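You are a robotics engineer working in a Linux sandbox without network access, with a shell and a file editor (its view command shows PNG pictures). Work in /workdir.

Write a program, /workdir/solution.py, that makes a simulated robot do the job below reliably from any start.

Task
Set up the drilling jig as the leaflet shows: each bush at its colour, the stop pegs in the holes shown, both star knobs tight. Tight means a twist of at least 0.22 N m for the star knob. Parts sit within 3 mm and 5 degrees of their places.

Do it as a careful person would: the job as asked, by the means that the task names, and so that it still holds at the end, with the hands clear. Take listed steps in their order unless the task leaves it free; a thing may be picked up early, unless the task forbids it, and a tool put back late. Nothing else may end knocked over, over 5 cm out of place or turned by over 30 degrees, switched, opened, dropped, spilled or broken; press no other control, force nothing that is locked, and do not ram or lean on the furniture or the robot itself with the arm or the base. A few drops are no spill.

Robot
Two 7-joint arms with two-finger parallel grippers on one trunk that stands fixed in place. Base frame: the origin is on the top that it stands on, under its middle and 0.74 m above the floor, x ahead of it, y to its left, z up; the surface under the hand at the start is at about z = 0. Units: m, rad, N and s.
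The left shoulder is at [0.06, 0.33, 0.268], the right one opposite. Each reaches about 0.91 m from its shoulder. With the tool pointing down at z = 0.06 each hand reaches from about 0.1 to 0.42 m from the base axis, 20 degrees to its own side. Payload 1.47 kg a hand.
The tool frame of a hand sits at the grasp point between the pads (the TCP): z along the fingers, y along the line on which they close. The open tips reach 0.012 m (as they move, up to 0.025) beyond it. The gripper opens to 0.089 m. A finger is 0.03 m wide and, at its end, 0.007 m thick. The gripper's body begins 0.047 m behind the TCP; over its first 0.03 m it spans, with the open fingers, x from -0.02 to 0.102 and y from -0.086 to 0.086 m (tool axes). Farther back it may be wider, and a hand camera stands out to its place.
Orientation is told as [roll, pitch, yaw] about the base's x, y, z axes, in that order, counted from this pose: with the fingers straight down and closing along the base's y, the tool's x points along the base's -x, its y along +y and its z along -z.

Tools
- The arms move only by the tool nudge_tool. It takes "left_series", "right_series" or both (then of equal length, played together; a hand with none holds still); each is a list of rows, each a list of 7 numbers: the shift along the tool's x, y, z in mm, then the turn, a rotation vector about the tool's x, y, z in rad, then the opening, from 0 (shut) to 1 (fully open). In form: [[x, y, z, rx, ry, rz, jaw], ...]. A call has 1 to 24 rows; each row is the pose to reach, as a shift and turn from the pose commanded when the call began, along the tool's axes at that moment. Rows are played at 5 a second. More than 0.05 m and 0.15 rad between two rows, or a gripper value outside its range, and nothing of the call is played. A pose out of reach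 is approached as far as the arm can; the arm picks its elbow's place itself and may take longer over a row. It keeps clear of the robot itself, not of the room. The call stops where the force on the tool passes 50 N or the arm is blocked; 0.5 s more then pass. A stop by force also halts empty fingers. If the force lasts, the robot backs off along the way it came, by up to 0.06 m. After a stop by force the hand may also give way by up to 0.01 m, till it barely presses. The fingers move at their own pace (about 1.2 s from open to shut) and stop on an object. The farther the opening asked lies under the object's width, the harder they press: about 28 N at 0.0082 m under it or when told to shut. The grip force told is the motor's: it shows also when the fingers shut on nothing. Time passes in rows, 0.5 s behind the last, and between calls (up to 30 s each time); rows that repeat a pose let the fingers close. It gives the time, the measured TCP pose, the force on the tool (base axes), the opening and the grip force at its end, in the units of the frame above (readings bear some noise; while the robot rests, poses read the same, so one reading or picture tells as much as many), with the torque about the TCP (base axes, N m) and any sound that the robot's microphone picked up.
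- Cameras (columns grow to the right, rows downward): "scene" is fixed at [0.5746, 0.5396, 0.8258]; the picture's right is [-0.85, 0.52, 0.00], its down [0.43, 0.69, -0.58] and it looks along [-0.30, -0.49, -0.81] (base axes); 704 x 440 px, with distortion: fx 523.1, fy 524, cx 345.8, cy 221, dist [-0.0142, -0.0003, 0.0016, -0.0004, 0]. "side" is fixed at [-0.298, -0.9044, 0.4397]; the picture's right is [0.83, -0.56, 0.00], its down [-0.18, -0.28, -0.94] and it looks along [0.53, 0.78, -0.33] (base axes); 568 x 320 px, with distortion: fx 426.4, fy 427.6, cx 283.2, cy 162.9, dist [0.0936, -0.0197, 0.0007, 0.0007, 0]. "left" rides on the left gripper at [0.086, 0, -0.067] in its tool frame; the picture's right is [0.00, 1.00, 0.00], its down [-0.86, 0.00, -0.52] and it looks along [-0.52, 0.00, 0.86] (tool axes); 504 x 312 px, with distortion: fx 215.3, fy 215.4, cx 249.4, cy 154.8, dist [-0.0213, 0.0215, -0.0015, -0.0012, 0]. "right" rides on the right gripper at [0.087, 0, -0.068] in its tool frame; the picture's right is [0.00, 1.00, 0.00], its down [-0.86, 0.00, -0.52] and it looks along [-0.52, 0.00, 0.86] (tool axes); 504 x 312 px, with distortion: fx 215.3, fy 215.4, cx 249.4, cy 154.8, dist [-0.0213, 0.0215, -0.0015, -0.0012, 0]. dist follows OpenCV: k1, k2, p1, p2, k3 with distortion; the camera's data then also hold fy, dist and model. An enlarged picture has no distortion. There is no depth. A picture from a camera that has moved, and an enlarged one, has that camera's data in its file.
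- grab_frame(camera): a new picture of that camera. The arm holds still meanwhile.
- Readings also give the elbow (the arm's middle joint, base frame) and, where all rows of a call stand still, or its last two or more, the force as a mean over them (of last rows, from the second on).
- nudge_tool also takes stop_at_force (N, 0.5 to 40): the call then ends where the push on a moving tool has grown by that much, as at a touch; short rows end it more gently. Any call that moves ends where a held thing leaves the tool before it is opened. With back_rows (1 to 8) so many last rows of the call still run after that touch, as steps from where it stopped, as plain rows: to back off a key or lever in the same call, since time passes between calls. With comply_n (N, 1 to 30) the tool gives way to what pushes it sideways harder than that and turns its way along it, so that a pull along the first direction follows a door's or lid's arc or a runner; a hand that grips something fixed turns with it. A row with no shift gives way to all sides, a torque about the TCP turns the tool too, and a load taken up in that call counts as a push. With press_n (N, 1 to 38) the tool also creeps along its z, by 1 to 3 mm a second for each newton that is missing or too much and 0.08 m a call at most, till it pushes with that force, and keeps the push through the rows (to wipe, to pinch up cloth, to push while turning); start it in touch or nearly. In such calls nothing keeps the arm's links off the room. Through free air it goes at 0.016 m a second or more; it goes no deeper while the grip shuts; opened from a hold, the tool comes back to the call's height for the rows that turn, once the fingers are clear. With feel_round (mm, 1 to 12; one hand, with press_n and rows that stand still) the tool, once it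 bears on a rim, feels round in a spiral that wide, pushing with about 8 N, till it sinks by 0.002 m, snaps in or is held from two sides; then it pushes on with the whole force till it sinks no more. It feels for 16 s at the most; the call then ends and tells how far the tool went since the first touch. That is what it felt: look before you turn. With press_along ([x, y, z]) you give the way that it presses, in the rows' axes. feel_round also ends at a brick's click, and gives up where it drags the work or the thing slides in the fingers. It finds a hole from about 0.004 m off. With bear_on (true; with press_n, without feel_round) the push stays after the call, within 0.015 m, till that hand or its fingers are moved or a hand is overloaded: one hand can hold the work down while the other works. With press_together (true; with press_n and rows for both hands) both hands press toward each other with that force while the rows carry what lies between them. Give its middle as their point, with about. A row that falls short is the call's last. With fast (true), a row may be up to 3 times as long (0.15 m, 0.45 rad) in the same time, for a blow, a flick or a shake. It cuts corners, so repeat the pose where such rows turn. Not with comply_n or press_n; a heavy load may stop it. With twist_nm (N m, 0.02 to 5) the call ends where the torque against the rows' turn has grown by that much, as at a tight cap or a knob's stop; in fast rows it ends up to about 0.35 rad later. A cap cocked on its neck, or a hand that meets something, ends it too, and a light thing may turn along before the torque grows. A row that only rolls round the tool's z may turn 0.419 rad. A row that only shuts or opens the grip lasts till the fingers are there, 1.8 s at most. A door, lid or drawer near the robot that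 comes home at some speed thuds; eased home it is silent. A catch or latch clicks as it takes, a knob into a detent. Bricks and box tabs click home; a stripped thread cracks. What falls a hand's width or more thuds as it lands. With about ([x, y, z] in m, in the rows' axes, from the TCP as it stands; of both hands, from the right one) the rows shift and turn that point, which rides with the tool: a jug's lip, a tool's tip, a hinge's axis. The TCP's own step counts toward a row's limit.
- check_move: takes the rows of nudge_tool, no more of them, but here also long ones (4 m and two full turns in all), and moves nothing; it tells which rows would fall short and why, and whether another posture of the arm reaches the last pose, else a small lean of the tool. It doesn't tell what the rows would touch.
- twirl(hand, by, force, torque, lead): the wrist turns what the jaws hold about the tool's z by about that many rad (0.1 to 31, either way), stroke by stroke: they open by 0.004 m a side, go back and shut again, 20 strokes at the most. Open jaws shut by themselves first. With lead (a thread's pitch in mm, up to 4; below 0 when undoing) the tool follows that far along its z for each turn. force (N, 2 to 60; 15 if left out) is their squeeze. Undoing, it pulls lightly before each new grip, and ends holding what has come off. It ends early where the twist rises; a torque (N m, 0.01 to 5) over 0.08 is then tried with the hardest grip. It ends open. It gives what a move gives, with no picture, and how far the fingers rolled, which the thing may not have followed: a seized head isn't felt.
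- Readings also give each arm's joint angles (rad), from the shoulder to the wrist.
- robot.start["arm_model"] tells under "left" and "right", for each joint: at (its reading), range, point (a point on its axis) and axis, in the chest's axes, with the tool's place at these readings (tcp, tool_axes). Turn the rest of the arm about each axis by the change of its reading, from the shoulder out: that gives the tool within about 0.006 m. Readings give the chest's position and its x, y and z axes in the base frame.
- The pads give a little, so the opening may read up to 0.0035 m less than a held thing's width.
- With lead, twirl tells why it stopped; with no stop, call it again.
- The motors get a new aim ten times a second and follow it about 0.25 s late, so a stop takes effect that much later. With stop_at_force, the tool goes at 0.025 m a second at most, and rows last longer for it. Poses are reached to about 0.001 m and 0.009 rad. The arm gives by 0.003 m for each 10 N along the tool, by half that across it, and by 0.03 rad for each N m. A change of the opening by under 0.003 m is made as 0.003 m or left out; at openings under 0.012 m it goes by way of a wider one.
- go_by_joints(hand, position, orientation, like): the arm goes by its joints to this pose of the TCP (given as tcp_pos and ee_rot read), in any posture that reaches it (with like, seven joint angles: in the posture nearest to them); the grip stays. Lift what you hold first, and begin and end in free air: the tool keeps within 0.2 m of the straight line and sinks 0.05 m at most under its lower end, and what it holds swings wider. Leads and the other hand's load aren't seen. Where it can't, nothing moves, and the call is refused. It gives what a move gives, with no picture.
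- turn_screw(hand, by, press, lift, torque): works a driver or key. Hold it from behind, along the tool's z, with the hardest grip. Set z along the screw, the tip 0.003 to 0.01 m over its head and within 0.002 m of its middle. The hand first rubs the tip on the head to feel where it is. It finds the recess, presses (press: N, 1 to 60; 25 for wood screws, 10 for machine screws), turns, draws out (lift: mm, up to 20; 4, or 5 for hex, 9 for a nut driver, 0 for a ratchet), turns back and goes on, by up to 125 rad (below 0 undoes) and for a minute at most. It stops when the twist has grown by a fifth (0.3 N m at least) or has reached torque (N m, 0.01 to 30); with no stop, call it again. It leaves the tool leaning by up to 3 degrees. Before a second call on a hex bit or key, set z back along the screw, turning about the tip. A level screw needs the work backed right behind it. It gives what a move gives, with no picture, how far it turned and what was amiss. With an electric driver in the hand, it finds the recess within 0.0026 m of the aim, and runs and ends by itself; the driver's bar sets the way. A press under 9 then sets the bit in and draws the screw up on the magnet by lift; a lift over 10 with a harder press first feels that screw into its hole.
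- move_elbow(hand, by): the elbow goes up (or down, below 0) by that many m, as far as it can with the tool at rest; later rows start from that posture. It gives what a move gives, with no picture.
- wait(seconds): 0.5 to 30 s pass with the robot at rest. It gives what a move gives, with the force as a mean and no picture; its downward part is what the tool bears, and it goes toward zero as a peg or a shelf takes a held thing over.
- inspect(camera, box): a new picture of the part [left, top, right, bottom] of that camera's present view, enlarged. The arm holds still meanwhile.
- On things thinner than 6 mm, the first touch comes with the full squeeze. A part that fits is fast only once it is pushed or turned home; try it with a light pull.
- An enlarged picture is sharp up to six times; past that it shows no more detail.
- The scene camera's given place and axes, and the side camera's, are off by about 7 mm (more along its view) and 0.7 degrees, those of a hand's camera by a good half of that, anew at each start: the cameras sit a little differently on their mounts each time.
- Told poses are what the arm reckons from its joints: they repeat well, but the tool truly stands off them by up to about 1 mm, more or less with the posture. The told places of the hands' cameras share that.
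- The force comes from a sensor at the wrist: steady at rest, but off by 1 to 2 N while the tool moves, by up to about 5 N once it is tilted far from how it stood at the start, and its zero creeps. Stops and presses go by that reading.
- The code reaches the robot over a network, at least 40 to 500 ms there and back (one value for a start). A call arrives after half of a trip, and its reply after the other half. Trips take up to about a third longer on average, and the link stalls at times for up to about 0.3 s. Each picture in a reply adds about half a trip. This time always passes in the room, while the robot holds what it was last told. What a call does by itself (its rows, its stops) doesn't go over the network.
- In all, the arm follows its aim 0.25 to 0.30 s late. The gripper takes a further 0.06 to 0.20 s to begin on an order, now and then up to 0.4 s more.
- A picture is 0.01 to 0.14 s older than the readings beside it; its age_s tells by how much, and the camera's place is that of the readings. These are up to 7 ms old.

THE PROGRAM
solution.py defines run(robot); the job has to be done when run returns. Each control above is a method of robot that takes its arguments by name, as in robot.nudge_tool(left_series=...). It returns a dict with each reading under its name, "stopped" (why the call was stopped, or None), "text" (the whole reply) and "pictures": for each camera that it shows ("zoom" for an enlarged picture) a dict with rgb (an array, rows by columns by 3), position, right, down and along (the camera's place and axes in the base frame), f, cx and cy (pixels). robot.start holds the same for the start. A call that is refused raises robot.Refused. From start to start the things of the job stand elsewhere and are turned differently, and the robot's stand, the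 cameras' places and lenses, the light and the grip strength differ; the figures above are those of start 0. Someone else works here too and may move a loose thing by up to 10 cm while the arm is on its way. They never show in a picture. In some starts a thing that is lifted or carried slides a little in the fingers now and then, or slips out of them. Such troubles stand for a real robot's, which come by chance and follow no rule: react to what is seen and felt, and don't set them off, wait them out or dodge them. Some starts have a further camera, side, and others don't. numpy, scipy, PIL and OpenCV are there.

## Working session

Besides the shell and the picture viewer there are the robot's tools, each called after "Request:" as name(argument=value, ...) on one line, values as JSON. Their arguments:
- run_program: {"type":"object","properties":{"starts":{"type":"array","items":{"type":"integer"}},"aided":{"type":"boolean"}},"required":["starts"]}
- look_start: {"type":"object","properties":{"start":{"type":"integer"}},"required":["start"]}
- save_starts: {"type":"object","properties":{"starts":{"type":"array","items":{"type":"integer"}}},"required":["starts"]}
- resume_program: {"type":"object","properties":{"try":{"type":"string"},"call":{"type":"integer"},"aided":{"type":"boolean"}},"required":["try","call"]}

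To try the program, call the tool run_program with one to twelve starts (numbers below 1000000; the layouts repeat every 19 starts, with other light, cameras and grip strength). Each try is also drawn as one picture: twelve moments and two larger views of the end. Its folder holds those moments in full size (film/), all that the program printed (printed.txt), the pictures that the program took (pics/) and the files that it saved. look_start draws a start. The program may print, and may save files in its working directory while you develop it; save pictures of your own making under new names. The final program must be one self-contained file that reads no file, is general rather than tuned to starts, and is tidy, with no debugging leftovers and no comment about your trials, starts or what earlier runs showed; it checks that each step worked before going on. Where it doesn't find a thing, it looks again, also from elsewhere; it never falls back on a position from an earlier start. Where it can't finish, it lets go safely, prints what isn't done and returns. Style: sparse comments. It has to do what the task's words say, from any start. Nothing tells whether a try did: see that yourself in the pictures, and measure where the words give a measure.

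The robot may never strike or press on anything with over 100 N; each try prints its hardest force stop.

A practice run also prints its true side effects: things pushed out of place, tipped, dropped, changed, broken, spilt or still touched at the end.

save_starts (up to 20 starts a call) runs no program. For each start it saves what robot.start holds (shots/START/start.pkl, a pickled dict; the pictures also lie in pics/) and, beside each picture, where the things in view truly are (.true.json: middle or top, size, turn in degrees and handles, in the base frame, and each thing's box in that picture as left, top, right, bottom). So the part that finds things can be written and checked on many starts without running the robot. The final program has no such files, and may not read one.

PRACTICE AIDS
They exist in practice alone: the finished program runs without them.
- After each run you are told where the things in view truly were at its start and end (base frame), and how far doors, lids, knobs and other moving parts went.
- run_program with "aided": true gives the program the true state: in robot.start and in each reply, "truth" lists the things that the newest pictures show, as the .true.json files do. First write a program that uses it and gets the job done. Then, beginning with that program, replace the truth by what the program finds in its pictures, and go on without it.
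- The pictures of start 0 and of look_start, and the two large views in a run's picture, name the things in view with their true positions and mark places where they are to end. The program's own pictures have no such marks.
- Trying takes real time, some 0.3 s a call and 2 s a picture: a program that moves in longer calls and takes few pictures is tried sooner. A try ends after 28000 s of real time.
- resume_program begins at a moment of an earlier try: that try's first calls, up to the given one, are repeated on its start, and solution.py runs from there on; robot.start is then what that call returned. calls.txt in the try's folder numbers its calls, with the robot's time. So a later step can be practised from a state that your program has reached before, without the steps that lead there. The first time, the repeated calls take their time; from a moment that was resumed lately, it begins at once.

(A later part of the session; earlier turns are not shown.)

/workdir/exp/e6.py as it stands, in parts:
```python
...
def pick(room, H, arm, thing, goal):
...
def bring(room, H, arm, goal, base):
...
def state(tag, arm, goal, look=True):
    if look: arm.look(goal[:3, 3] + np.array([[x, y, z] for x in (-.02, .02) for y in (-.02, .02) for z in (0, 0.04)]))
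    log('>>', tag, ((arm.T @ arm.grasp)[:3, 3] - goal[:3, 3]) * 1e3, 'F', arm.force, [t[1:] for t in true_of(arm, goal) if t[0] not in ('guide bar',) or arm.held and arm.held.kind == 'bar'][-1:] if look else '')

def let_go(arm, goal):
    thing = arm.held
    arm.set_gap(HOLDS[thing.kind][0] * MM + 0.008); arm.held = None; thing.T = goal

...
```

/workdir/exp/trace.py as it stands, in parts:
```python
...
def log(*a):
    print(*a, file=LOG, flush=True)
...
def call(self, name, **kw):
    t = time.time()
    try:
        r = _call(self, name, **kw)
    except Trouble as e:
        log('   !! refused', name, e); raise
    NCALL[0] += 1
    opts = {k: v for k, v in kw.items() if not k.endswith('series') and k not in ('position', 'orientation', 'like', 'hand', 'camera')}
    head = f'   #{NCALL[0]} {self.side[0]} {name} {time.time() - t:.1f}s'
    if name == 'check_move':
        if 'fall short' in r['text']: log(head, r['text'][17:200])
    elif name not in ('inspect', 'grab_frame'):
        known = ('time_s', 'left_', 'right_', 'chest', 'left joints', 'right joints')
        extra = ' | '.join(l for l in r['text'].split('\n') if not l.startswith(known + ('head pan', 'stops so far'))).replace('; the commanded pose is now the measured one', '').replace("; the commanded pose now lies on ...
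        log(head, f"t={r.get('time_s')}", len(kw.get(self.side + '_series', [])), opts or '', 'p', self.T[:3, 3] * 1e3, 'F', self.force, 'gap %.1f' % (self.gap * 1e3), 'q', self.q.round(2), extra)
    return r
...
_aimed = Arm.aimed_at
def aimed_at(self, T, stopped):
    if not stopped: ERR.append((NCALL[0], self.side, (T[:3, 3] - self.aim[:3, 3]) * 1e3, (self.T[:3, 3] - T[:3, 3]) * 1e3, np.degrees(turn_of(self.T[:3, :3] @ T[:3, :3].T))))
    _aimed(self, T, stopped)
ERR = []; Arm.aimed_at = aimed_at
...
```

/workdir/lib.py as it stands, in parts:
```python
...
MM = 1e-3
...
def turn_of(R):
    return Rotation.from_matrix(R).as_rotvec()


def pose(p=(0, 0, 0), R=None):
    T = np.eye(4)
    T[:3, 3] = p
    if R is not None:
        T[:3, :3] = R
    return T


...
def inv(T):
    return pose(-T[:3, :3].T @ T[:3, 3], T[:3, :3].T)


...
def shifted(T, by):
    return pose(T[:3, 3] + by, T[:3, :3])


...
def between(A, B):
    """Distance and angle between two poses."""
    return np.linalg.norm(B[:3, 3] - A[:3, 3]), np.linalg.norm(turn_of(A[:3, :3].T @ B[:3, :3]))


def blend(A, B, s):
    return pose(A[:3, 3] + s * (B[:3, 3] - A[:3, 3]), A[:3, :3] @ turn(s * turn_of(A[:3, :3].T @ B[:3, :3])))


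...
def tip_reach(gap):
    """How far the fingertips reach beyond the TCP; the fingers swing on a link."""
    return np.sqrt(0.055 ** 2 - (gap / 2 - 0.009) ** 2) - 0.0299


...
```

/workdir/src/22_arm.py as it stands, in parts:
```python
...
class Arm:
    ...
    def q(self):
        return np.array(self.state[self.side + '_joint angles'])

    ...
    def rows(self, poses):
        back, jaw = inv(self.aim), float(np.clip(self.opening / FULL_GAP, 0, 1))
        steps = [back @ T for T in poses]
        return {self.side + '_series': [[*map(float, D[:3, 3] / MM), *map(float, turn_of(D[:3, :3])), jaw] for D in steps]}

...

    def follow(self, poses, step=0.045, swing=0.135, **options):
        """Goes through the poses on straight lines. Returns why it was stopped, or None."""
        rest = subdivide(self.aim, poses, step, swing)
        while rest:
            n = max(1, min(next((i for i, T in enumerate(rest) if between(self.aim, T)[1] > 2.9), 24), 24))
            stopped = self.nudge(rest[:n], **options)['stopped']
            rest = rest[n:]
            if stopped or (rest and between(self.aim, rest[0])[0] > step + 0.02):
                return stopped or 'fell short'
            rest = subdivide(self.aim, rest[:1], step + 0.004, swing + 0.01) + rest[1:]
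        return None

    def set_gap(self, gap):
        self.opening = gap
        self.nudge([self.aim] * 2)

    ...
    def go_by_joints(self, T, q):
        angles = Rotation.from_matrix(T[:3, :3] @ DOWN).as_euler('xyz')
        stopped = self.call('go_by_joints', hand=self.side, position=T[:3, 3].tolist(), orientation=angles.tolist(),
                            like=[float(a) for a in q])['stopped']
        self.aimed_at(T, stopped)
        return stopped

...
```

```bash
cd /workdir && cut -c1-230 runs/013_start23/log.txt | grep -v picture | head -120
```

```text
['stopped', 'text', 'time_s', 'left_tcp_pos', 'left_ee_rot', 'left_contact_force', 'left_ft_torque', 'left_finger_gap', 'left_grip_force', 'left_joint angles', 'left_elbow', 'right_tcp_pos', 'right_ee_rot', 'right_contact_force', 
start 23
   #2 r nudge_tool 1.0s t=465.3 4  p [366.2 150.9 339.8] F [0.  0.1 0.2] gap 42.8 q [ 0.93  0.35  0.09  1.27 -0.03  1.52 -0.06] 
   #3 r go_by_joints 1.0s t=467.1 0  p [ 513.4 -282.4  340. ] F [0.1 0.  0.4] gap 42.8 q [ 0.11 -0.08 -0.    1.81  0.    1.41  0.1 ] 
   #4 r nudge_tool 1.2s t=469.1 6  p [ 513.6 -280.7  109.8] F [-0.3  0.3  0.4] gap 42.8 q [0.11 0.12 0.   2.26 0.   0.76 0.11] 
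   #5 r nudge_tool 0.9s t=470.6 2  p [ 513.7 -281.   110.3] F [-0.1  0.   0.3] gap 56.1 q [0.11 0.12 0.   2.26 0.   0.76 0.11] 
   #7 r nudge_tool 0.9s t=472.4 1  p [ 513.7 -280.7   69.8] F [-0.2 -0.2  0.1] gap 36.0 q [0.11 0.21 0.   2.29 0.   0.64 0.11] 
   #8 r nudge_tool 1.1s t=474.3 3 {'stop_at_force': 10} p [ 513.5 -280.2   39.5] F [0.2 0.3 0.1] gap 36.0 q [0.11 0.28 0.   2.3  0.   0.56 0.11] 
   #9 r nudge_tool 1.3s t=476.0 2  p [ 513.4 -280.1   39.6] F [-0.2  0.3  0.5] gap 22.1 q [0.11 0.28 0.   2.3  0.   0.56 0.11] 
   #10 r nudge_tool 1.4s t=477.6 4  p [ 513.3 -281.   109.9] F [-0.4 -0.3 -0.4] gap 22.1 q [0.11 0.12 0.   2.26 0.   0.76 0.11] 
held red 0.72 [-0.69  -0.196  0.91 ] [-0.221 -0.58  -0.001]
   #13 r nudge_tool 1.2s t=479.5 3  p [ 512.7 -281.   220.6] F [ 0.   0.1 -0.3] gap 22.1 q [ 0.1  -0.04  0.    2.11  0.    1.07  0.11] 
   #14 r go_by_joints 2.6s t=482.1 0  p [365.8 103.5 219.8] F [-0.3  0.  -0.4] gap 22.1 q [ 0.92  0.2   0.04  1.82 -0.    1.11 -0.09] 
   #15 r nudge_tool 1.1s t=483.2 2  p [365.6 103.5 153.4] F [-0.5 -0.1 -0.6] gap 22.1 q [ 0.91  0.27  0.05  1.93 -0.01  0.93 -0.09] 
held red 0.69 [-0.116 -0.001  0.109] [-0.087  0.086 -0.001]
base 0.81 [-0.472  0.252 -0.156] -0.006698457690419281
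   #18 r nudge_tool 1.9s t=485.7 2  p [363.1 106.3 104.2] F [-0.3 -0.1 -0.6] gap 22.1 q [ 0.91  0.35  0.05  1.97 -0.02  0.81 -0.07] 
>> == red variant 0 above [-1.217  1.335 15.586] F [-0.3 -0.1 -0.6] [([0.364, 0.107, 0.078], 1, [0.064, 0.091])]
   #20 r nudge_tool 3.5s t=487.9 17 {'stop_at_force': 3} p [364.1 106.5 101.6] F [-0.2  0.   0.6] gap 22.1 q [ 0.91  0.35  0.05  1.97 -0.02  0.81 -0.08] stopped in row 6 (right hand): touch
>> probe [-0.217  1.534 12.986] F [-0.2  0.   0.6] [([0.365, 0.107, 0.075], 1, [0.062, 0.089])]
   #22 r nudge_tool 2.4s t=489.4 2  p [363.8 105.4 101.7] F [-0.2  0.   0.1] gap 29.9 q [ 0.91  0.35  0.05  1.98 -0.02  0.81 -0.08] 
>> let go [-0.517  0.434 13.086] F [-0.2  0.   0.1] [([0.363, 0.099, 0.069], 47, [0.05, 0.088])]
   #24 r nudge_tool 0.6s t=490.6 1  p [364.3 103.5 128. ] F [-0.4  0.1  0.4] gap 29.9 q [ 0.9   0.3   0.06  1.96 -0.01  0.87 -0.08] 
   #25 r nudge_tool 1.0s t=492.4 2  p [364.4 103.7 128.4] F [-0.3  0.   0. ] gap 0.0 q [ 0.9   0.3   0.06  1.96 -0.01  0.87 -0.08] 
   #26 r nudge_tool 0.7s t=493.3 1  p [364.4 103.4 113.9] F [-0.1  0.2  0.3] gap 0.0 q [ 0.9   0.32  0.06  1.97 -0.02  0.83 -0.08] 
   #27 r nudge_tool 5.0s t=495.6 8 {'press_n': 4} p [364.7 103.9 109.9] F [-1.2 -1.6  4.3] gap 0.0 q [ 0.9   0.33  0.06  1.97 -0.02  0.83 -0.08] 
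>> pushed 4 [ 0.301 -0.645 11.375] F [-1.2 -1.6  4.3] [([0.363, 0.099, 0.069], 46, [0.05, 0.088])]
   #29 r nudge_tool 8.3s t=498.2 8 {'press_n': 10} p [366.1 104.7 110.2] F [-0.7 -2.7 10. ] gap 0.0 q [ 0.9   0.34  0.06  1.97 -0.02  0.82 -0.08] 
>> pushed 10 [ 1.891  0.28  11.676] F [-0.7 -2.7 10. ] [([0.363, 0.099, 0.069], 43, [0.05, 0.089])]
   #31 r nudge_tool 6.7s t=500.8 8 {'press_n': 20} p [368.  107.1 110.2] F [-1.1 -3.9 21.4] gap 0.0 q [ 0.9   0.34  0.06  1.96 -0.02  0.82 -0.08] 
>> pushed 20 [ 4.057  2.937 11.679] F [-1.1 -3.9 21.4] [([0.364, 0.1, 0.069], 37, [0.05, 0.089])]
   #33 r nudge_tool 6.9s t=503.4 8 {'press_n': 35} p [368.9 108.5 110.2] F [-2.8 -6.8 34.1] gap 0.0 q [ 0.9   0.34  0.06  1.96 -0.02  0.81 -0.08] 
>> pushed 35 [ 4.99   4.494 11.68 ] F [-2.8 -6.8 34.1] [([0.364, 0.1, 0.069], 33, [0.05, 0.089])]
   #35 r nudge_tool 2.7s t=504.8 2  p [364.9 104.2 147. ] F [-0.5 -0.4 -0.2] gap 0.0 q [ 0.89  0.28  0.07  1.93 -0.02  0.92 -0.08] 
   #36 r nudge_tool 1.0s t=507.0 2  p [364.7 104.5 147.5] F [-0.2 -0.1  0. ] gap 40.1 q [ 0.89  0.28  0.07  1.93 -0.02  0.92 -0.08] 
   #38 r nudge_tool 0.5s t=508.2 1  p [364.5 105.6 158.6] F [-0.1 -0.1  0. ] gap 40.1 q [ 0.89  0.27  0.07  1.9  -0.02  0.97 -0.07] 
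   #39 r nudge_tool 0.7s t=509.7 2  p [364.9 104.4 158.7] F [-0.2 -0.1  0. ] gap 56.1 q [ 0.89  0.27  0.07  1.9  -0.02  0.97 -0.08] 
   #41 r nudge_tool 0.7s t=511.5 1  p [363.1 102.6 118.8] F [-0.1 -0.1  0.2] gap 36.0 q [ 0.89  0.32  0.07  1.96 -0.02  0.86 -0.07] 
   #42 r nudge_tool 1.2s t=513.4 3 {'stop_at_force': 10} p [363.3 103.   88.3] F [-0.2 -0.1  0.3] gap 36.0 q [ 0.89  0.37  0.08  1.98 -0.03  0.79 -0.06] 
   #43 r nudge_tool 2.7s t=514.9 2  p [363.6 102.6  88.7] F [ 0.4 -1.8  1.3] gap 21.1 q [ 0.89  0.37  0.07  1.98 -0.03  0.79 -0.06] 
   #44 r nudge_tool 2.1s t=516.5 4  p [363.9 103.1 158.3] F [-0.2  0.  -0.5] gap 21.1 q [ 0.88  0.27  0.09  1.91 -0.02  0.96 -0.07] 
held red 0.18 [-1.656  0.413 -0.475] [-0.063 -0.446 -0.   ]
   #47 r nudge_tool 0.9s t=517.9 1  p [365.4 106.7 152.1] F [-0.1 -0.2 -0.7] gap 21.1 q [ 0.88  0.28  0.09  1.91 -0.02  0.95 -0.07] 
held red 0.19 [ 0.32   0.091 -0.038] [-0.205  0.435 -0.001]
base 0.85 [-0.383  0.238 -0.187] 0.02633842312799032
   #50 r nudge_tool 1.3s t=519.6 2  p [365.5 106.7 105. ] F [ 0.1  0.3 -0.2] gap 21.1 q [ 0.87  0.36  0.09  1.95 -0.03  0.84 -0.07] 
>> == red variant 1 above [ 0.248  0.962 16.849] F [ 0.1  0.3 -0.2] [([0.363, 0.104, 0.085], 48, [0.066, 0.104])]
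   #52 r nudge_tool 4.3s t=523.5 17 {'stop_at_force': 3} p [365.6 106.3  92.5] F [ 0.3 -0.7  0.1] gap 21.1 q [ 0.87  0.38  0.09  1.96 -0.03  0.81 -0.07] stopped in row 15 (right hand): touch
>> probe [0.328 0.527 4.351] F [ 0.3 -0.7  0.1] [([0.364, 0.103, 0.073], 48, [0.054, 0.092])]
   #54 r nudge_tool 16.9s t=529.3 24 {'press_n': 6, 'comply_n': 1.5} p [364.2 102.8  88.7] F [ 0.4 -1.1  5.2] gap 21.1 q [ 0.85  0.38  0.12  1.97 -0.05  0.8  -0.06] 
>> twisted [-1.196 -3.276  0.564] F [ 0.4 -1.1  5.2] [([0.362, 0.1, 0.069], 47, [0.05, 0.088])]
   #56 r nudge_tool 3.9s t=531.3 2  p [364.  102.7  88.6] F [-0.4  0.   0.1] gap 30.3 q [ 0.85  0.38  0.12  1.97 -0.04  0.81 -0.06] 
>> let go [-1.416 -3.411  0.466] F [-0.4  0.   0.1] [([0.362, 0.1, 0.069], 47, [0.05, 0.088])]
   #58 r nudge_tool 0.7s t=532.5 1  p [364.5 103.2 125. ] F [ 0.  -0.3  0.3] gap 30.3 q [ 0.84  0.32  0.12  1.94 -0.04  0.9  -0.06] 
   #59 r nudge_tool 1.2s t=534.3 2  p [364.4 103.7 125.8] F [-0.1  0.   0. ] gap 0.0 q [ 0.84  0.32  0.12  1.93 -0.04  0.9  -0.06] 
   #60 r nudge_tool 0.6s t=535.2 1  p [364.1 104.7 113.7] F [-0.4  0.   0.2] gap 0.0 q [ 0.84  0.34  0.13  1.94 -0.04  0.87 -0.06] 
   #61 r nudge_tool 5.2s t=537.5 8 {'press_n': 4} p [364.5 104.9 109.9] F [-1.3 -1.6  4.2] gap 0.0 q [ 0.84  0.35  0.12  1.94 -0.04  0.86 -0.06] 
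>> pushed 4 [ 0.017  0.325 11.406] F [-1.3 -1.6  4.2] [([0.362, 0.099, 0.069], 47, [0.05, 0.088])]
   #63 r nudge_tool 8.1s t=540.1 8 {'press_n': 10} p [364.5 105.  109.9] F [-3.  -4.2  9.9] gap 0.0 q [ 0.84  0.35  0.12  1.94 -0.04  0.86 -0.06] 
>> pushed 10 [ 0.054  0.286 11.407] F [-3.  -4.2  9.9] [([0.362, 0.099, 0.069], 47, [0.05, 0.088])]
   #65 r nudge_tool 6.5s t=542.7 8 {'press_n': 20} p [364.5 105.2 109.8] F [-5.2 -9.2 20.6] gap 0.0 q [ 0.84  0.35  0.12  1.94 -0.05  0.87 -0.05] 
>> pushed 20 [ 0.142  0.435 11.307] F [-5.2 -9.2 20.6] [([0.362, 0.099, 0.069], 46, [0.05, 0.088])]
   #67 r nudge_tool 6.8s t=545.3 8 {'press_n': 35} p [364.5 105.3 109.8] F [ -9.1 -14.1  34.4] gap 0.0 q [ 0.84  0.35  0.12  1.94 -0.05  0.87 -0.05] 
>> pushed 35 [ 0.135  0.421 11.308] F [ -9.1 -14.1  34.4] [([0.362, 0.099, 0.069], 46, [0.05, 0.088])]
   #69 r nudge_tool 3.2s t=546.7 2  p [364.  103.9 149.4] F [-0.3  0.1  0. ] gap 0.0 q [ 0.83  0.29  0.14  1.91 -0.04  0.96 -0.06] 
   #70 r nudge_tool 1.3s t=548.5 2  p [364.1 103.7 150.3] F [-0.1  0.1  0.1] gap 40.1 q [ 0.83  0.29  0.14  1.91 -0.04  0.96 -0.06] 
   #71 r go_by_joints 1.3s t=550.3 0  p [ 398.  -197.1  119.5] F [-0.4  0.3 -0.2] gap 40.1 q [ 0.36 -0.18  0.01  2.58  0.01  0.74  0.11] 
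   #72 r nudge_tool 1.1s t=551.9 2  p [ 398.4 -195.6  119.3] F [-0.2  0.2  0. ] gap 56.1 q [ 0.37 -0.18  0.01  2.58  0.    0.74  0.12] 
   #74 r nudge_tool 1.0s t=553.6 1  p [ 398.1 -195.7   79.2] F [-0.2  0.1  0. ] gap 36.0 q [ 0.36 -0.08  0.01  2.62  0.    0.6   0.12] 
   #75 r nudge_tool 1.4s t=555.6 3 {'stop_at_force': 10} p [ 398.4 -195.7   49.9] F [-0.3  0.   0.3] gap 36.0 q [0.36 0.01 0.02 2.63 0.   0.5  0.12] 
   #76 r nudge_tool 2.1s t=557.3 2  p [ 398.3 -195.8   49.8] F [-0.5  0.   0.4] gap 21.8 q [0.36 0.01 0.02 2.63 0.   0.5  0.12] 
   #77 r nudge_tool 2.1s t=558.8 4  p [ 398.5 -195.5  119.9] F [-0.2  0.  -0.6] gap 21.8 q [ 0.36 -0.18  0.02  2.58  0.    0.75  0.12] 
held yellow 0.69 [-1.367  0.659  1.097] [-0.06  -0.452 -0.   ]
   #80 r nudge_tool 1.7s t=560.7 3  p [ 398.3 -195.4  219.7] F [ 0.   0.4 -0.6] gap 21.8 q [ 0.35 -0.34  0.02  2.41  0.01  1.08  0.11] 
   #81 r go_by_joints 2.8s t=563.0 0  p [365.7  67.8 219.9] F [-0.4 -0.1 -0.4] gap 21.8 q [ 0.76  0.11  0.16  1.93 -0.02  1.1  -0.38] 
   #82 r nudge_tool 2.1s t=564.9 2  p [364.3  70.3 154.1] F [-0.3  0.  -0.3] gap 21.8 q [ 0.76  0.19  0.17  2.04 -0.04  0.91 -0.36] 
held yellow 0.61 [-0.359  0.008  0.272] [-0.046 -0.168 -0.   ]
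base 0.77 [-0.142  0.436  0.048] 0.0011396776493147029
   #85 r nudge_tool 1.5s t=566.6 2  p [364.5  71.9 107.4] F [-0.6 -0.3 -1.1] gap 21.8 q [ 0.76  0.26  0.17  2.08 -0.05  0.78 -0.35] 
>> == yellow variant 1 above [-0.18   2.102 17.136] F [-0.6 -0.3 -1.1] [([0.364, 0.071, 0.079], 1, [0.066, 0.093])]
   #87 r nudge_tool 3.9s t=568.9 19 {'stop_at_force': 3} p [364.3  71.6 103. ] F [-0.6 -0.3  0.8] gap 21.8 q [ 0.76  0.27  0.17  2.09 -0.06  0.78 -0.35] stopped in row 7 (right hand): touch
>> probe [-0.392  1.761 12.737] F [-0.6 -0.3  0.8] [([0.364, 0.072, 0.075], 1, [0.062, 0.089])]
   #89 r nudge_tool 19.4s t=574.7 24 {'press_n': 6, 'comply_n': 1.5} p [365.   70.9 103.1] F [ 0.5 -0.9  5.3] gap 21.8 q [ 0.74  0.27  0.19  2.09 -0.06  0.78 -0.34] 
>> twisted [ 0.306  1.061 12.837] F [ 0.5 -0.9  5.3] [([0.365, 0.071, 0.075], 1, [0.062, 0.089])]
   #91 r nudge_tool 4.2s t=577.0 2  p [364.8  70.8 103. ] F [-0.2  0.1  0.3] gap 30.3 q [ 0.74  0.27  0.19  2.09 -0.06  0.78 -0.34] 
>> let go [ 0.108  0.961 12.737] F [-0.2  0.1  0.3] [([0.364, 0.063, 0.069], 47, [0.05, 0.088])]
   #93 r nudge_tool 0.7s t=578.1 1  p [363.1  68.  124.6] F [ 0.2 -0.2 -0.1] gap 30.3 q [ 0.73  0.22  0.2   2.08 -0.05  0.83 -0.35] 
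   #94 r nudge_tool 1.0s t=579.9 2  p [363.   68.1 124.9] F [-0.2 -0.1 -0.1] gap 0.0 q [ 0.73  0.22  0.2   2.08 -0.05  0.83 -0.35] 
   #95 r nudge_tool 0.6s t=580.8 1  p [365.   69.2 114.8] F [-0.2 -0.1  0.3] gap 0.0 q [ 0.73  0.25  0.2   2.08 -0.06  0.81 -0.35] 
   #96 r nudge_tool 4.7s t=583.1 8 {'press_n': 4} p [365.1  69.  110. ] F [-0.9 -1.4  4.1] gap 0.0 q [ 0.73  0.26  0.19  2.09 -0.06  0.79 -0.35] 
>> pushed 4 [ 0.462  0.195 11.271] F [-0.9 -1.4  4.1] [([0.364, 0.063, 0.069], 47, [0.05, 0.088])]
   #98 r nudge_tool 6.9s t=585.7 8 {'press_n': 10} p [366.   69.2 110.1] F [-1.5 -4.   9.5] gap 0.0 q [ 0.73  0.26  0.19  2.08 -0.07  0.8  -0.34] 
>> pushed 10 [ 1.447  0.319 11.372] F [-1.5 -4.   9.5] [([0.365, 0.063, 0.069], 46, [0.051, 0.088])]
   #100 r nudge_tool 7.0s t=588.4 8 {'press_n': 20} p [366.9  69.  110. ] F [-3.3 -7.6 19.8] gap 0.0 q [ 0.73  0.26  0.19  2.08 -0.07  0.8  -0.34] 
>> pushed 20 [ 2.346  0.119 11.272] F [-3.3 -7.6 19.8] [([0.365, 0.063, 0.069], 46, [0.051, 0.087])]
   #102 r nudge_tool 3.7s t=590.1 8 {'press_n': 35} p [367.6  69.8 110.2] F [-0.5 -0.2  1.2] gap 0.0 q [ 0.73  0.26  0.2   2.08 -0.07  0.8  -0.34] stopped in row 4 (right hand): the force on the tool passed its limit at 50 N (the 
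>> pushed 35 [ 3.019  0.82  11.472] F [-0.5 -0.2  1.2] [([0.365, 0.063, 0.069], 46, [0.051, 0.087])]
   #104 r nudge_tool 1.9s t=591.5 2  p [367.3  69.6 170.3] F [-0.3  0.1 -0.3] gap 0.0 q [ 0.72  0.17  0.21  2.01 -0.04  0.96 -0.36] 
   #105 r nudge_tool 0.7s t=593.2 2  p [367.4  70.  170.4] F [-0.1  0.1  0.1] gap 40.1 q [ 0.72  0.17  0.21  2.01 -0.04  0.96 -0.36] 
   #107 r nudge_tool 0.6s t=594.6 2  p [364.7  68.3 157.1] F [0.  0.1 0.4] gap 40.1 q [ 0.74  0.18  0.19  2.03 -0.04  0.93 -0.1 ] 
   #108 r nudge_tool 0.8s t=596.2 2  p [364.4  68.5 157.6] F [-0.2  0.   0.2] gap 56.1 q [ 0.74  0.18  0.19  2.03 -0.04  0.93 -0.1 ] 
   #110 r nudge_tool 0.9s t=597.9 1  p [364.2  68.5 117.9] F [-0.4  0.   0.1] gap 36.0 q [ 0.74  0.25  0.19  2.07 -0.06  0.83 -0.08] 
   #111 r nudge_tool 2.6s t=599.9 3 {'stop_at_force': 10} p [363.4  68.6 100.8] F [-1.3 -0.9  1. ] gap 36.0 q [ 0.74  0.28  0.19  2.09 -0.07  0.78 -0.08] stopped in row 3 (right hand): touch
   #112 r nudge_tool 4.4s t=601.6 2  p [368.6  69.2 110.3] F [ 1.8 -3.7 13.1] gap 0.0 q [ 0.74  0.26  0.19  2.08 -0.08  0.8  -0.08] 
   #113 r nudge_tool 2.2s t=602.8 4  p [364.7  68.7 145.8] F [-0.2  0.1  0.1] gap 0.0 q [ 0.73  0.2   0.2   2.04 -0.05  0.9  -0.09] stopped in row 3 (right hand): the held thing left the tool
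held yellow 0.14 [-0.171  0.633  1.314] [0.423 0.346 0.003]
   #116 r nudge_tool 0.8s t=605.1 1  p [368.5  69.1 174.4] F [-0.2  0.1  0. ] gap 0.0 q [ 0.73  0.17  0.2   2.   -0.05  0.98 -0.08] 
held yellow 0.22 [-1.196 -0.547 -0.07 ] [-0.144 -0.491 -0.001]
base 0.65 [-0.241  0.376 -0.025] 0.023840917494709297
   #119 r nudge_tool 0.6s t=606.8 2  p [369.2  70.3 126.7] F [-0.2  0.   0.1] gap 0.0 q [ 0.73  0.24  0.2   2.05 -0.08  0.85 -0.07] 
>> == yellow variant 2 above [-0.341 -0.406 15.219] F [-0.2  0.   0.1] [([0.364, 0.063, 0.069], 46, [0.049, 0.09])]
   #121 r nudge_tool 3.2s t=611.5 17 {'stop_at_force': 3} p [369.3  70.3 110.4] F [-0.5  0.   0.6] gap 0.0 q [ 0.73  0.27  0.2   2.07 -0.09  0.81 -0.06] stopped in row 17 (right hand): touch
>> probe [-0.241 -0.406 -1.081] F [-0.5  0.   0.6] [([0.364, 0.063, 0.069], 46, [0.049, 0.09])]
   #123 r nudge_tool 43.0s t=629.1 4 {'press_n': 6, 'feel_round': 2} p [374.   71.  110.5] F [-1.   0.1  5.6] gap 0.0 q [ 0.72  0.28  0.2   2.06 -0.09  0.8  -0.07] the right tool went since the first touch: [0.0043, 0.0005, 0.0004
>> felt [ 4.779  0.518 -1.012] F [-1.   0.1  5.6] [([0.364, 0.063, 0.069], 46, [0.049, 0.089])]
   #125 r nudge_tool 4.0s t=631.5 2  p [374.2  71.  110.5] F [-0.4  0.1  0.1] gap 29.9 q [ 0.72  0.28  0.2   2.06 -0.09  0.81 -0.07] 
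>> let go [ 4.803  0.476 -0.998] F [-0.4  0.1  0.1] [([0.363, 0.063, 0.069], 45, [0.049, 0.09])]
   #127 r nudge_tool 0.6s t=632.7 1  p [363.1  68.  125.3] F [-0.2  0.  -0.1] gap 29.9 q [ 0.72  0.22  0.21  2.08 -0.08  0.83 -0.07] 
   #128 r nudge_tool 0.9s t=634.2 2  p [363.9  68.1 125.3] F [-0.2 -0.1  0.2] gap 0.0 q [ 0.72  0.23  0.21  2.08 -0.08  0.83 -0.07] 
   #129 r nudge_tool 0.5s t=635.2 1  p [365.5  68.8 113.9] F [-0.1 -0.1  0.2] gap 0.0 q [ 0.72  0.25  0.21  2.08 -0.09  0.81 -0.06] 
```

```bash
cd /workdir && grep -n -A14 "above peg\|above red\|above yellow\|above green\|above blue" runs/010_start42/log.txt | cut -c1-260 | grep -v picture | head -120
```

```text
(no output)
```

```bash
cd /workdir && ls runs/013_start23 && sed -n 280,300p runs/013_start23/calls.txt | cut -c1-300; head -c 1500 runs/013_start23/printed.txt; grep -n "bush\|red\|yellow" runs/010_start42/log.txt | head -20 | cut -c1-200
```

```text
calls.txt
err.pkl
film
film.png
log.txt
pics
printed.txt
shots.pkl
solution.py
280 483.2 s nudge_tool
281 483.4 s inspect
282 483.7 s inspect
283 485.7 s nudge_tool
284 485.9 s inspect
285 487.9 s nudge_tool
286 488.0 s inspect
287 489.4 s nudge_tool
288 489.6 s inspect
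289 490.6 s nudge_tool
290 492.4 s nudge_tool
291 493.3 s nudge_tool
292 495.6 s nudge_tool
293 495.8 s inspect
294 498.2 s nudge_tool
295 498.4 s inspect
296 500.8 s nudge_tool
297 501.0 s inspect
298 503.4 s nudge_tool
299 503.6 s inspect
300 504.8 s nudge_tool
61:   #51 r nudge_tool 6.6s t=97.0 4 {'press_n': 20, 'feel_round': 4} p [386.9  46.8  50.2] F [-0.4  0.1  1.6] gap 17.9 q [ 0.86  0.43  0.03  2.   -0.14  0.83 -0.58] the right tool went since the firs
62:INSERT fence off 2.0 left to go [-0.052 -1.127  0.382] F [-0.4  0.1  1.6] stopped in row 4 (right hand): it sank and bears again, or is held from two sides; the commanded pose is now the measured o
70:   #56 r nudge_tool 9.6s t=109.1 4 {'press_n': 20, 'feel_round': 4} p [387.   46.5  49.9] F [-0.9  0.4  1.1] gap 17.9 q [ 0.84  0.42  0.04  2.01 -0.15  0.82 -0.58] the right tool went since the fir
71:INSERT fence off 0 left to go [ 0.067 -1.239  0.173] F [-0.9  0.4  1.1] stopped in row 4 (right hand): it sank and bears again, or is held from two sides; the commanded pose is now the measured one
103:   #79 l nudge_tool 6.7s t=145.8 4 {'press_n': 20, 'feel_round': 4} p [364.3 149.3  52.1] F [-0.1  0.4  1.6] gap 35.9 q [ 0.52 -0.03  0.01  2.67  0.03  0.49 -1.06] the left tool went since the fir
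104:INSERT riser off 2.0 left to go [-1.468  0.252 -0.668] F [-0.1  0.4  1.6] stopped in row 4 (left hand): it sank and bears again, or is held from two sides; the commanded pose is now the measured o
112:   #84 l nudge_tool 5.6s t=156.2 4 {'press_n': 20, 'feel_round': 4} p [364.7 149.4  52. ] F [0.3 0.3 1.2] gap 35.9 q [ 0.52 -0.02  0.02  2.67  0.03  0.49 -1.07] the left tool went since the first 
113:INSERT riser off 0 left to go [-1.132  0.671 -0.246] F [0.3 0.3 1.2] stopped in row 4 (left hand): it sank and bears again, or is held from two sides; the commanded pose is now the measured one ['
145:   #108 l nudge_tool 7.4s t=191.9 4 {'press_n': 20, 'feel_round': 4} p [365.  -51.5  52.1] F [0.3 0.2 0.8] gap 35.9 q [ 0.86  0.34  0.04  2.17 -0.02  0.64 -0.66] the left tool went since the first
146:INSERT riser off 0 left to go [-0.723  0.878 -0.247] F [0.3 0.2 0.8] stopped in row 4 (left hand): it sank and bears again, or is held from two sides; the commanded pose is now the measured one ['
175:   #127 l nudge_tool 8.4s t=220.7 4 {'press_n': 20, 'feel_round': 4} p [365.4  50.1  72.6] F [ 0.5  0.3 -1.7] gap 37.8 q [ 0.68  0.09  0.06  2.44 -0.01  0.62 -0.82] the left tool went since the fi
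176:INSERT bar off 1.5 left to go [-0.44   0.087  0.135] F [ 0.5  0.3 -1.7] stopped in row 4 (left hand): it sank and bears again, or is held from two sides; the commanded pose is now the measured one
184:   #132 l nudge_tool 6.7s t=228.2 4 {'press_n': 20, 'feel_round': 4} p [364.9  50.   72.6] F [ 0.9  0.6 -2.2] gap 37.8 q [ 0.68  0.09  0.07  2.43 -0.02  0.62 -0.81] the left tool went since the fi
185:INSERT bar off 0 left to go [-0.806  0.231  0.311] F [ 0.9  0.6 -2.2] stopped in row 4 (left hand): it sank and bears again, or is held from two sides; the commanded pose is now the measured one [
203:seen red 0.71 [ 0.289  0.538 -0.02 ]
208:LIFT F red [ 0.1 -0.3 -1. ]
211:held red 0.73 [-2.314  0.418  0.911] [ 0.221 -0.408  0.   ]
217:held red 0.75 [-0.113  0.035  0.071] [-0.098 -0.106 -0.001]
221:ABOVE red 2.0 [-0.701  1.58  17.227] [-0.003 -0.121 -0.038]
222:   #157 r nudge_tool 30.4s t=276.5 4 {'press_n': 20, 'feel_round': 4} p [364.1 104.9  88.5] F [ 0.3 -0.3  0.7] gap 21.8 q [ 0.93  0.38  0.04  1.97 -0.04  0.8  -0.06] the right tool went since the 
```

```bash
cd /workdir && grep -n "above red" -A200 runs/011_start42/log.txt | head -5;  grep -n "== red" -A110 runs/011_start42/log.txt | grep -v "picture" | cut -c1-250 | sed 's/ q \[[^]]*\]//' | head -120
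```

```text
(no output)
```

```bash
cd /workdir && sed -n 200,300p runs/010_start42/log.txt | grep -v "picture" | cut -c1-420 | sed 's/ q \[[^]]*\]//' | grep -i "insert\|feel_round\|above\|LIFT" ; echo; grep -n "variant" runs/011_start*/log.txt | cut -c1-200
```

```text
LIFT F red [ 0.1 -0.3 -1. ]
ABOVE red 2.0 [-0.701  1.58  17.227] [-0.003 -0.121 -0.038]
   #157 r nudge_tool 30.4s t=276.5 4 {'press_n': 20, 'feel_round': 4} p [364.1 104.9  88.5] F [ 0.3 -0.3  0.7] gap 21.8 the right tool went since the first touch: [-0.0016, -0.0045, -0.0137] | head pan, tilt: [-0.054, 1.075] | stopped in row 4 (right hand): it sank and bears again, or is held from two sides; the commanded pose is now the measured one
ABOVE red 0 [-0.98  -2.87  16.348] [-0.6    0.21  -0.034]
   #162 r nudge_tool 12.9s t=283.6 4 {'press_n': 20, 'feel_round': 4} p [365.6 105.9  87.8] F [-0.5 -1.3  0.1] gap 21.8 the right tool went since the first touch: [-0.0007, -0.0003, -0.0073] | head pan, tilt: [-0.054, 1.075] | stopped in row 4 (right hand): it sank and bears again, or is held from two sides; the commanded pose is now the measured one
LIFT F yellow [-0.1 -0.1 -0.6]
ABOVE yellow 0 [ 0.534 -1.295 17.952] [0.067 0.246 0.074]
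   #181 r nudge_tool 31.5s t=316.1 4 {'press_n': 20, 'feel_round': 4} p [364.6  69.2  96.7] F [ 0.2 -0.3  0.7] gap 21.8 the right tool went since the first touch: [-0.003, -0.0026, -0.0062] | head pan, tilt: [-0.054, 1.075] | stopped in row 4 (right hand): it sank and bears again, or is held from two sides; the commanded pose is now the measured one
   #186 r nudge_tool 72.5s t=337.4 4 {'press_n': 30, 'feel_round': 4} p [365.6  71.6  93.5] F [-2.   0.4  4.1] gap 21.8 the right tool went since the first touch: [-0.0004, 0.0007, -0.003] | head pan, tilt: [-0.054, 1.075]
INSERT again yellow [0.691 0.296 3.382] F [-2.   0.4  4.1]
LIFT F green [ 0.   0.1 -0.7]
ABOVE green 1 [ 1.263 -2.225 17.132] [-0.058 -0.143 -0.249]
   #204 r nudge_tool 20.3s t=367.7 4 {'press_n': 20, 'feel_round': 4} p [365.   32.6  89.2] F [-0.6 -1.1  1. ] gap 21.1 the right tool went since the first touch: [-0.0005, -0.0006, -0.0119] | head pan, tilt: [-0.054, 1.075] | stopped in row 4 (right hand): it sank and bears again, or is held from two sides; the commanded pose is now the measured one
```

```bash
cd /workdir && python3 - <<'EOF'
import re
p='src/22_arm.py'; s=open(p).read()
old=s[s.index("    def aimed_at(self"):s.index("    def follow(self")]
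new='''    def aimed_at(self, T, reply):
        """Keeps track of the commanded pose, which rows start from."""
        distance, angle = between(T, self.T)
        loaded = np.linalg.norm(self.force) > 3
        if "row's line" in reply['text'] and between(self.aim, T)[0] > 1e-5:
            way = T[:3, 3] - self.aim[:3, 3]
            T = blend(self.aim, T, (self.T - self.aim)[:3, 3] @ way / (way @ way))
            distance, angle = between(T, self.T)
        lost = not loaded and (distance > 2.5 * MM or angle > 0.02)
        self.aim = self.T if lost or 'now the measured one' in reply['text'] else T

    def nudge(self, poses, **options):
        reply = self.call('nudge_tool', **self.rows(poses), **options)
        self.aimed_at(poses[-1], reply)
        return reply

'''
s=s.replace(old,new)
s=s.replace('''        stopped = self.call('go_by_joints', hand=self.side, position=T[:3, 3].tolist(), orientation=angles.tolist(),
                            like=[float(a) for a in q])['stopped']
        self.aimed_at(T, stopped)
        return stopped''','''        reply = self.call('go_by_joints', hand=self.side, position=T[:3, 3].tolist(), orientation=angles.tolist(),
                          like=[float(a) for a in q])
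        self.aimed_at(T, reply)
        return reply['stopped']''')
open(p,'w').write(s)
p='exp/trace.py'; s=open(p).read()
s=s.replace("def aimed_at(self, T, stopped):\n    if not stopped:","def aimed_at(self, T, reply):\n    if not reply['stopped']:").replace("_aimed(self, T, stopped)","_aimed(self, T, reply)")
s=s.replace("'; the commanded pose is now the measured one', ''","'; the commanded pose is now the measured one', ' [=meas]'").replace("as far along as the tool got\", '')","as far along as the tool got\", ' [line]')")
s=s.replace("'q', self.q.round(2), extra)","*(('q', self.q.round(2)) if name == 'go_by_joints' else ()), extra)")
open(p,'w').write(s)
EOF
cat > exp/e7.py <<'EOF'
def force_loop(arm, bottom, most, tag, zero, g, step=0.0012, c=0.25e-3, n=30):
    for i in range(n):
        F = arm.force - zero
        togo = arm.T[2, 3] - bottom
        log('     ', tag, 'aim-meas', (arm.aim - arm.T)[:3, 3] * 1e3, 'togo %.2f' % (togo * 1e3), 'F', F, 'Tq', arm.state[arm.side + '_ft_torque'], 'rot', np.degrees(turn_of(arm.T[:3, :3] @ arm.aim[:3, :3].T)))
        if F[2] > most or togo < -0.002: break
        side = F[:2] * c if np.linalg.norm(F[:2]) > 0.8 else np.zeros(2)
        r = arm.nudge([shifted(arm.aim, np.r_[side, -step])] * 2)
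        if r['stopped']: break

def bush_trials(room, H, arm, thing, goal, bar, variants):
    variant = variants[0]
    g = bring(room, H, arm, pick(room, H, arm, thing, goal), bar)
    arm.grasp = shifted(arm.grasp, np.array([0.6, 0, -0.4]) * MM)
    at = g @ inv(arm.grasp)
    arm.follow([shifted(at, Z * 0.017)]); state(f'== {thing.kind} variant {variant} above', arm, g)
    arm.nudge([arm.aim] * 3); zero = arm.force
    st = arm.follow([shifted(at, Z * 0.011)], step=0.001, stop_at_force=3); state('probe', arm, g)
    if st:
        arm.nudge([arm.aim] * 4, press_n=6, feel_round=3); state('felt', arm, g)
    force_loop(arm, at[2, 3], (18, 5, 12, 5)[variant], 'held', zero, g, step=0.001); state('in hand', arm, g)
    arm.nudge([shifted(arm.aim, Z * max(0, (arm.T - arm.aim)[2, 3]))] * 2); state('relaxed', arm, g)
    let_go(arm, g); state('let go', arm, g)
    top = pose(g[:3, 3] + Z * (0.0265 + tip_reach(0.0)), at[:3, :3])
    arm.follow([shifted(top, Z * 0.03)]); arm.set_gap(0.0); arm.grasp = inv(top) @ g
    arm.nudge([arm.aim] * 3); zero = arm.force
    arm.follow([shifted(top, -Z * 0.002)], step=0.002, stop_at_force=3); state('touch', arm, g)
    if variant < 3:
        force_loop(arm, top[2, 3], 35, 'top', zero, g, step=0.002)
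    else:
        for f in (10, 20, 35):
            arm.nudge([arm.aim] * 10, press_n=f, comply_n=2); state(f'pushed {f}', arm, g)
    state('pushed', arm, g)
    arm.follow([shifted(arm.aim, Z * 0.06)]); state('up', arm, g); arm.set_gap(0.04)
EOF
./mk exp/trace.py exp/e6.py exp/e7.py exp/e6r.py
```

```text
1142 solution.py
```

Request:
resume_program(try="011_start23", call=264, aided=true)

```text
start 23: the program ran to its end; ended at 675 s after 191 calls; force stops 0; side effects: none; picture: runs/014_start23/film.png
truly, at the start (base frame, m): pinned fence middle [0.236, -0.424, 0.019], turned -86.0 degrees; red drill bush middle [0.514, -0.281, 0.013], turned 153.0 degrees; yellow drill bush middle [0.398, -0.196, 0.022], turned 117.0 degrees; green drill bush middle [0.398, -0.275, 0.022], turned -90.0 degrees; blue drill bush middle [0.482, -0.178, 0.013], turned 72.0 degrees; guide bar middle [0.437, 0.304, 0.027], turned -84.0 degrees; riser block middle [0.298, 0.442, 0.015], turned 164.0 degrees; wide washer middle [0.288, 0.333, 0.023], turned -107.0 degrees; brass stop peg middle [0.539, -0.425, 0.016], turned 8.0 degrees; riser block middle [0.138, 0.051, 0.015], turned -70.0 degrees; wide washer middle [0.275, 0.287, 0.023], turned -107.0 degrees; brass stop peg middle [0.569, -0.325, 0.016], turned 87.0 degrees; star knob middle [0.241, -0.142, 0.013], turned -128.0 degrees; star knob middle [0.252, -0.224, 0.013], turned -59.0 degrees; bush holder middle [0.422, -0.255, 0.011], turned -90.0 degrees; leaflet middle [0.62, 0.022, 0.133], turned -93.0 degrees
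truly, at the end (base frame, m): pinned fence middle [0.236, -0.424, 0.019], turned -86.0 degrees; red drill bush middle [0.365, 0.104, 0.062], turned -147.0 degrees; yellow drill bush middle [0.365, 0.068, 0.062], turned 177.0 degrees; green drill bush middle [0.365, 0.032, 0.062], turned -30.0 degrees; blue drill bush middle [0.482, -0.178, 0.013], turned 72.0 degrees; guide bar middle [0.365, 0.05, 0.055], turned -90.0 degrees; riser block middle [0.365, 0.15, 0.033], turned -180.0 degrees; brass stop peg middle [0.539, -0.425, 0.016], turned 8.0 degrees; riser block middle [0.365, -0.05, 0.033], turned -180.0 degrees; wide washer middle [0.365, -0.05, 0.063], turned -150.0 degrees; brass stop peg middle [0.569, -0.325, 0.016], turned 87.0 degrees; star knob middle [0.365, -0.05, 0.077], turned -119.0 degrees; star knob middle [0.365, 0.15, 0.077], turned 2.0 degrees; leaflet middle [0.62, 0.022, 0.133], turned -93.0 degrees; bush holder middle [0.422, -0.255, 0.011], turned -90.0 degrees; bar rest middle [0.437, 0.304, 0.01], turned -84.0 degrees
```

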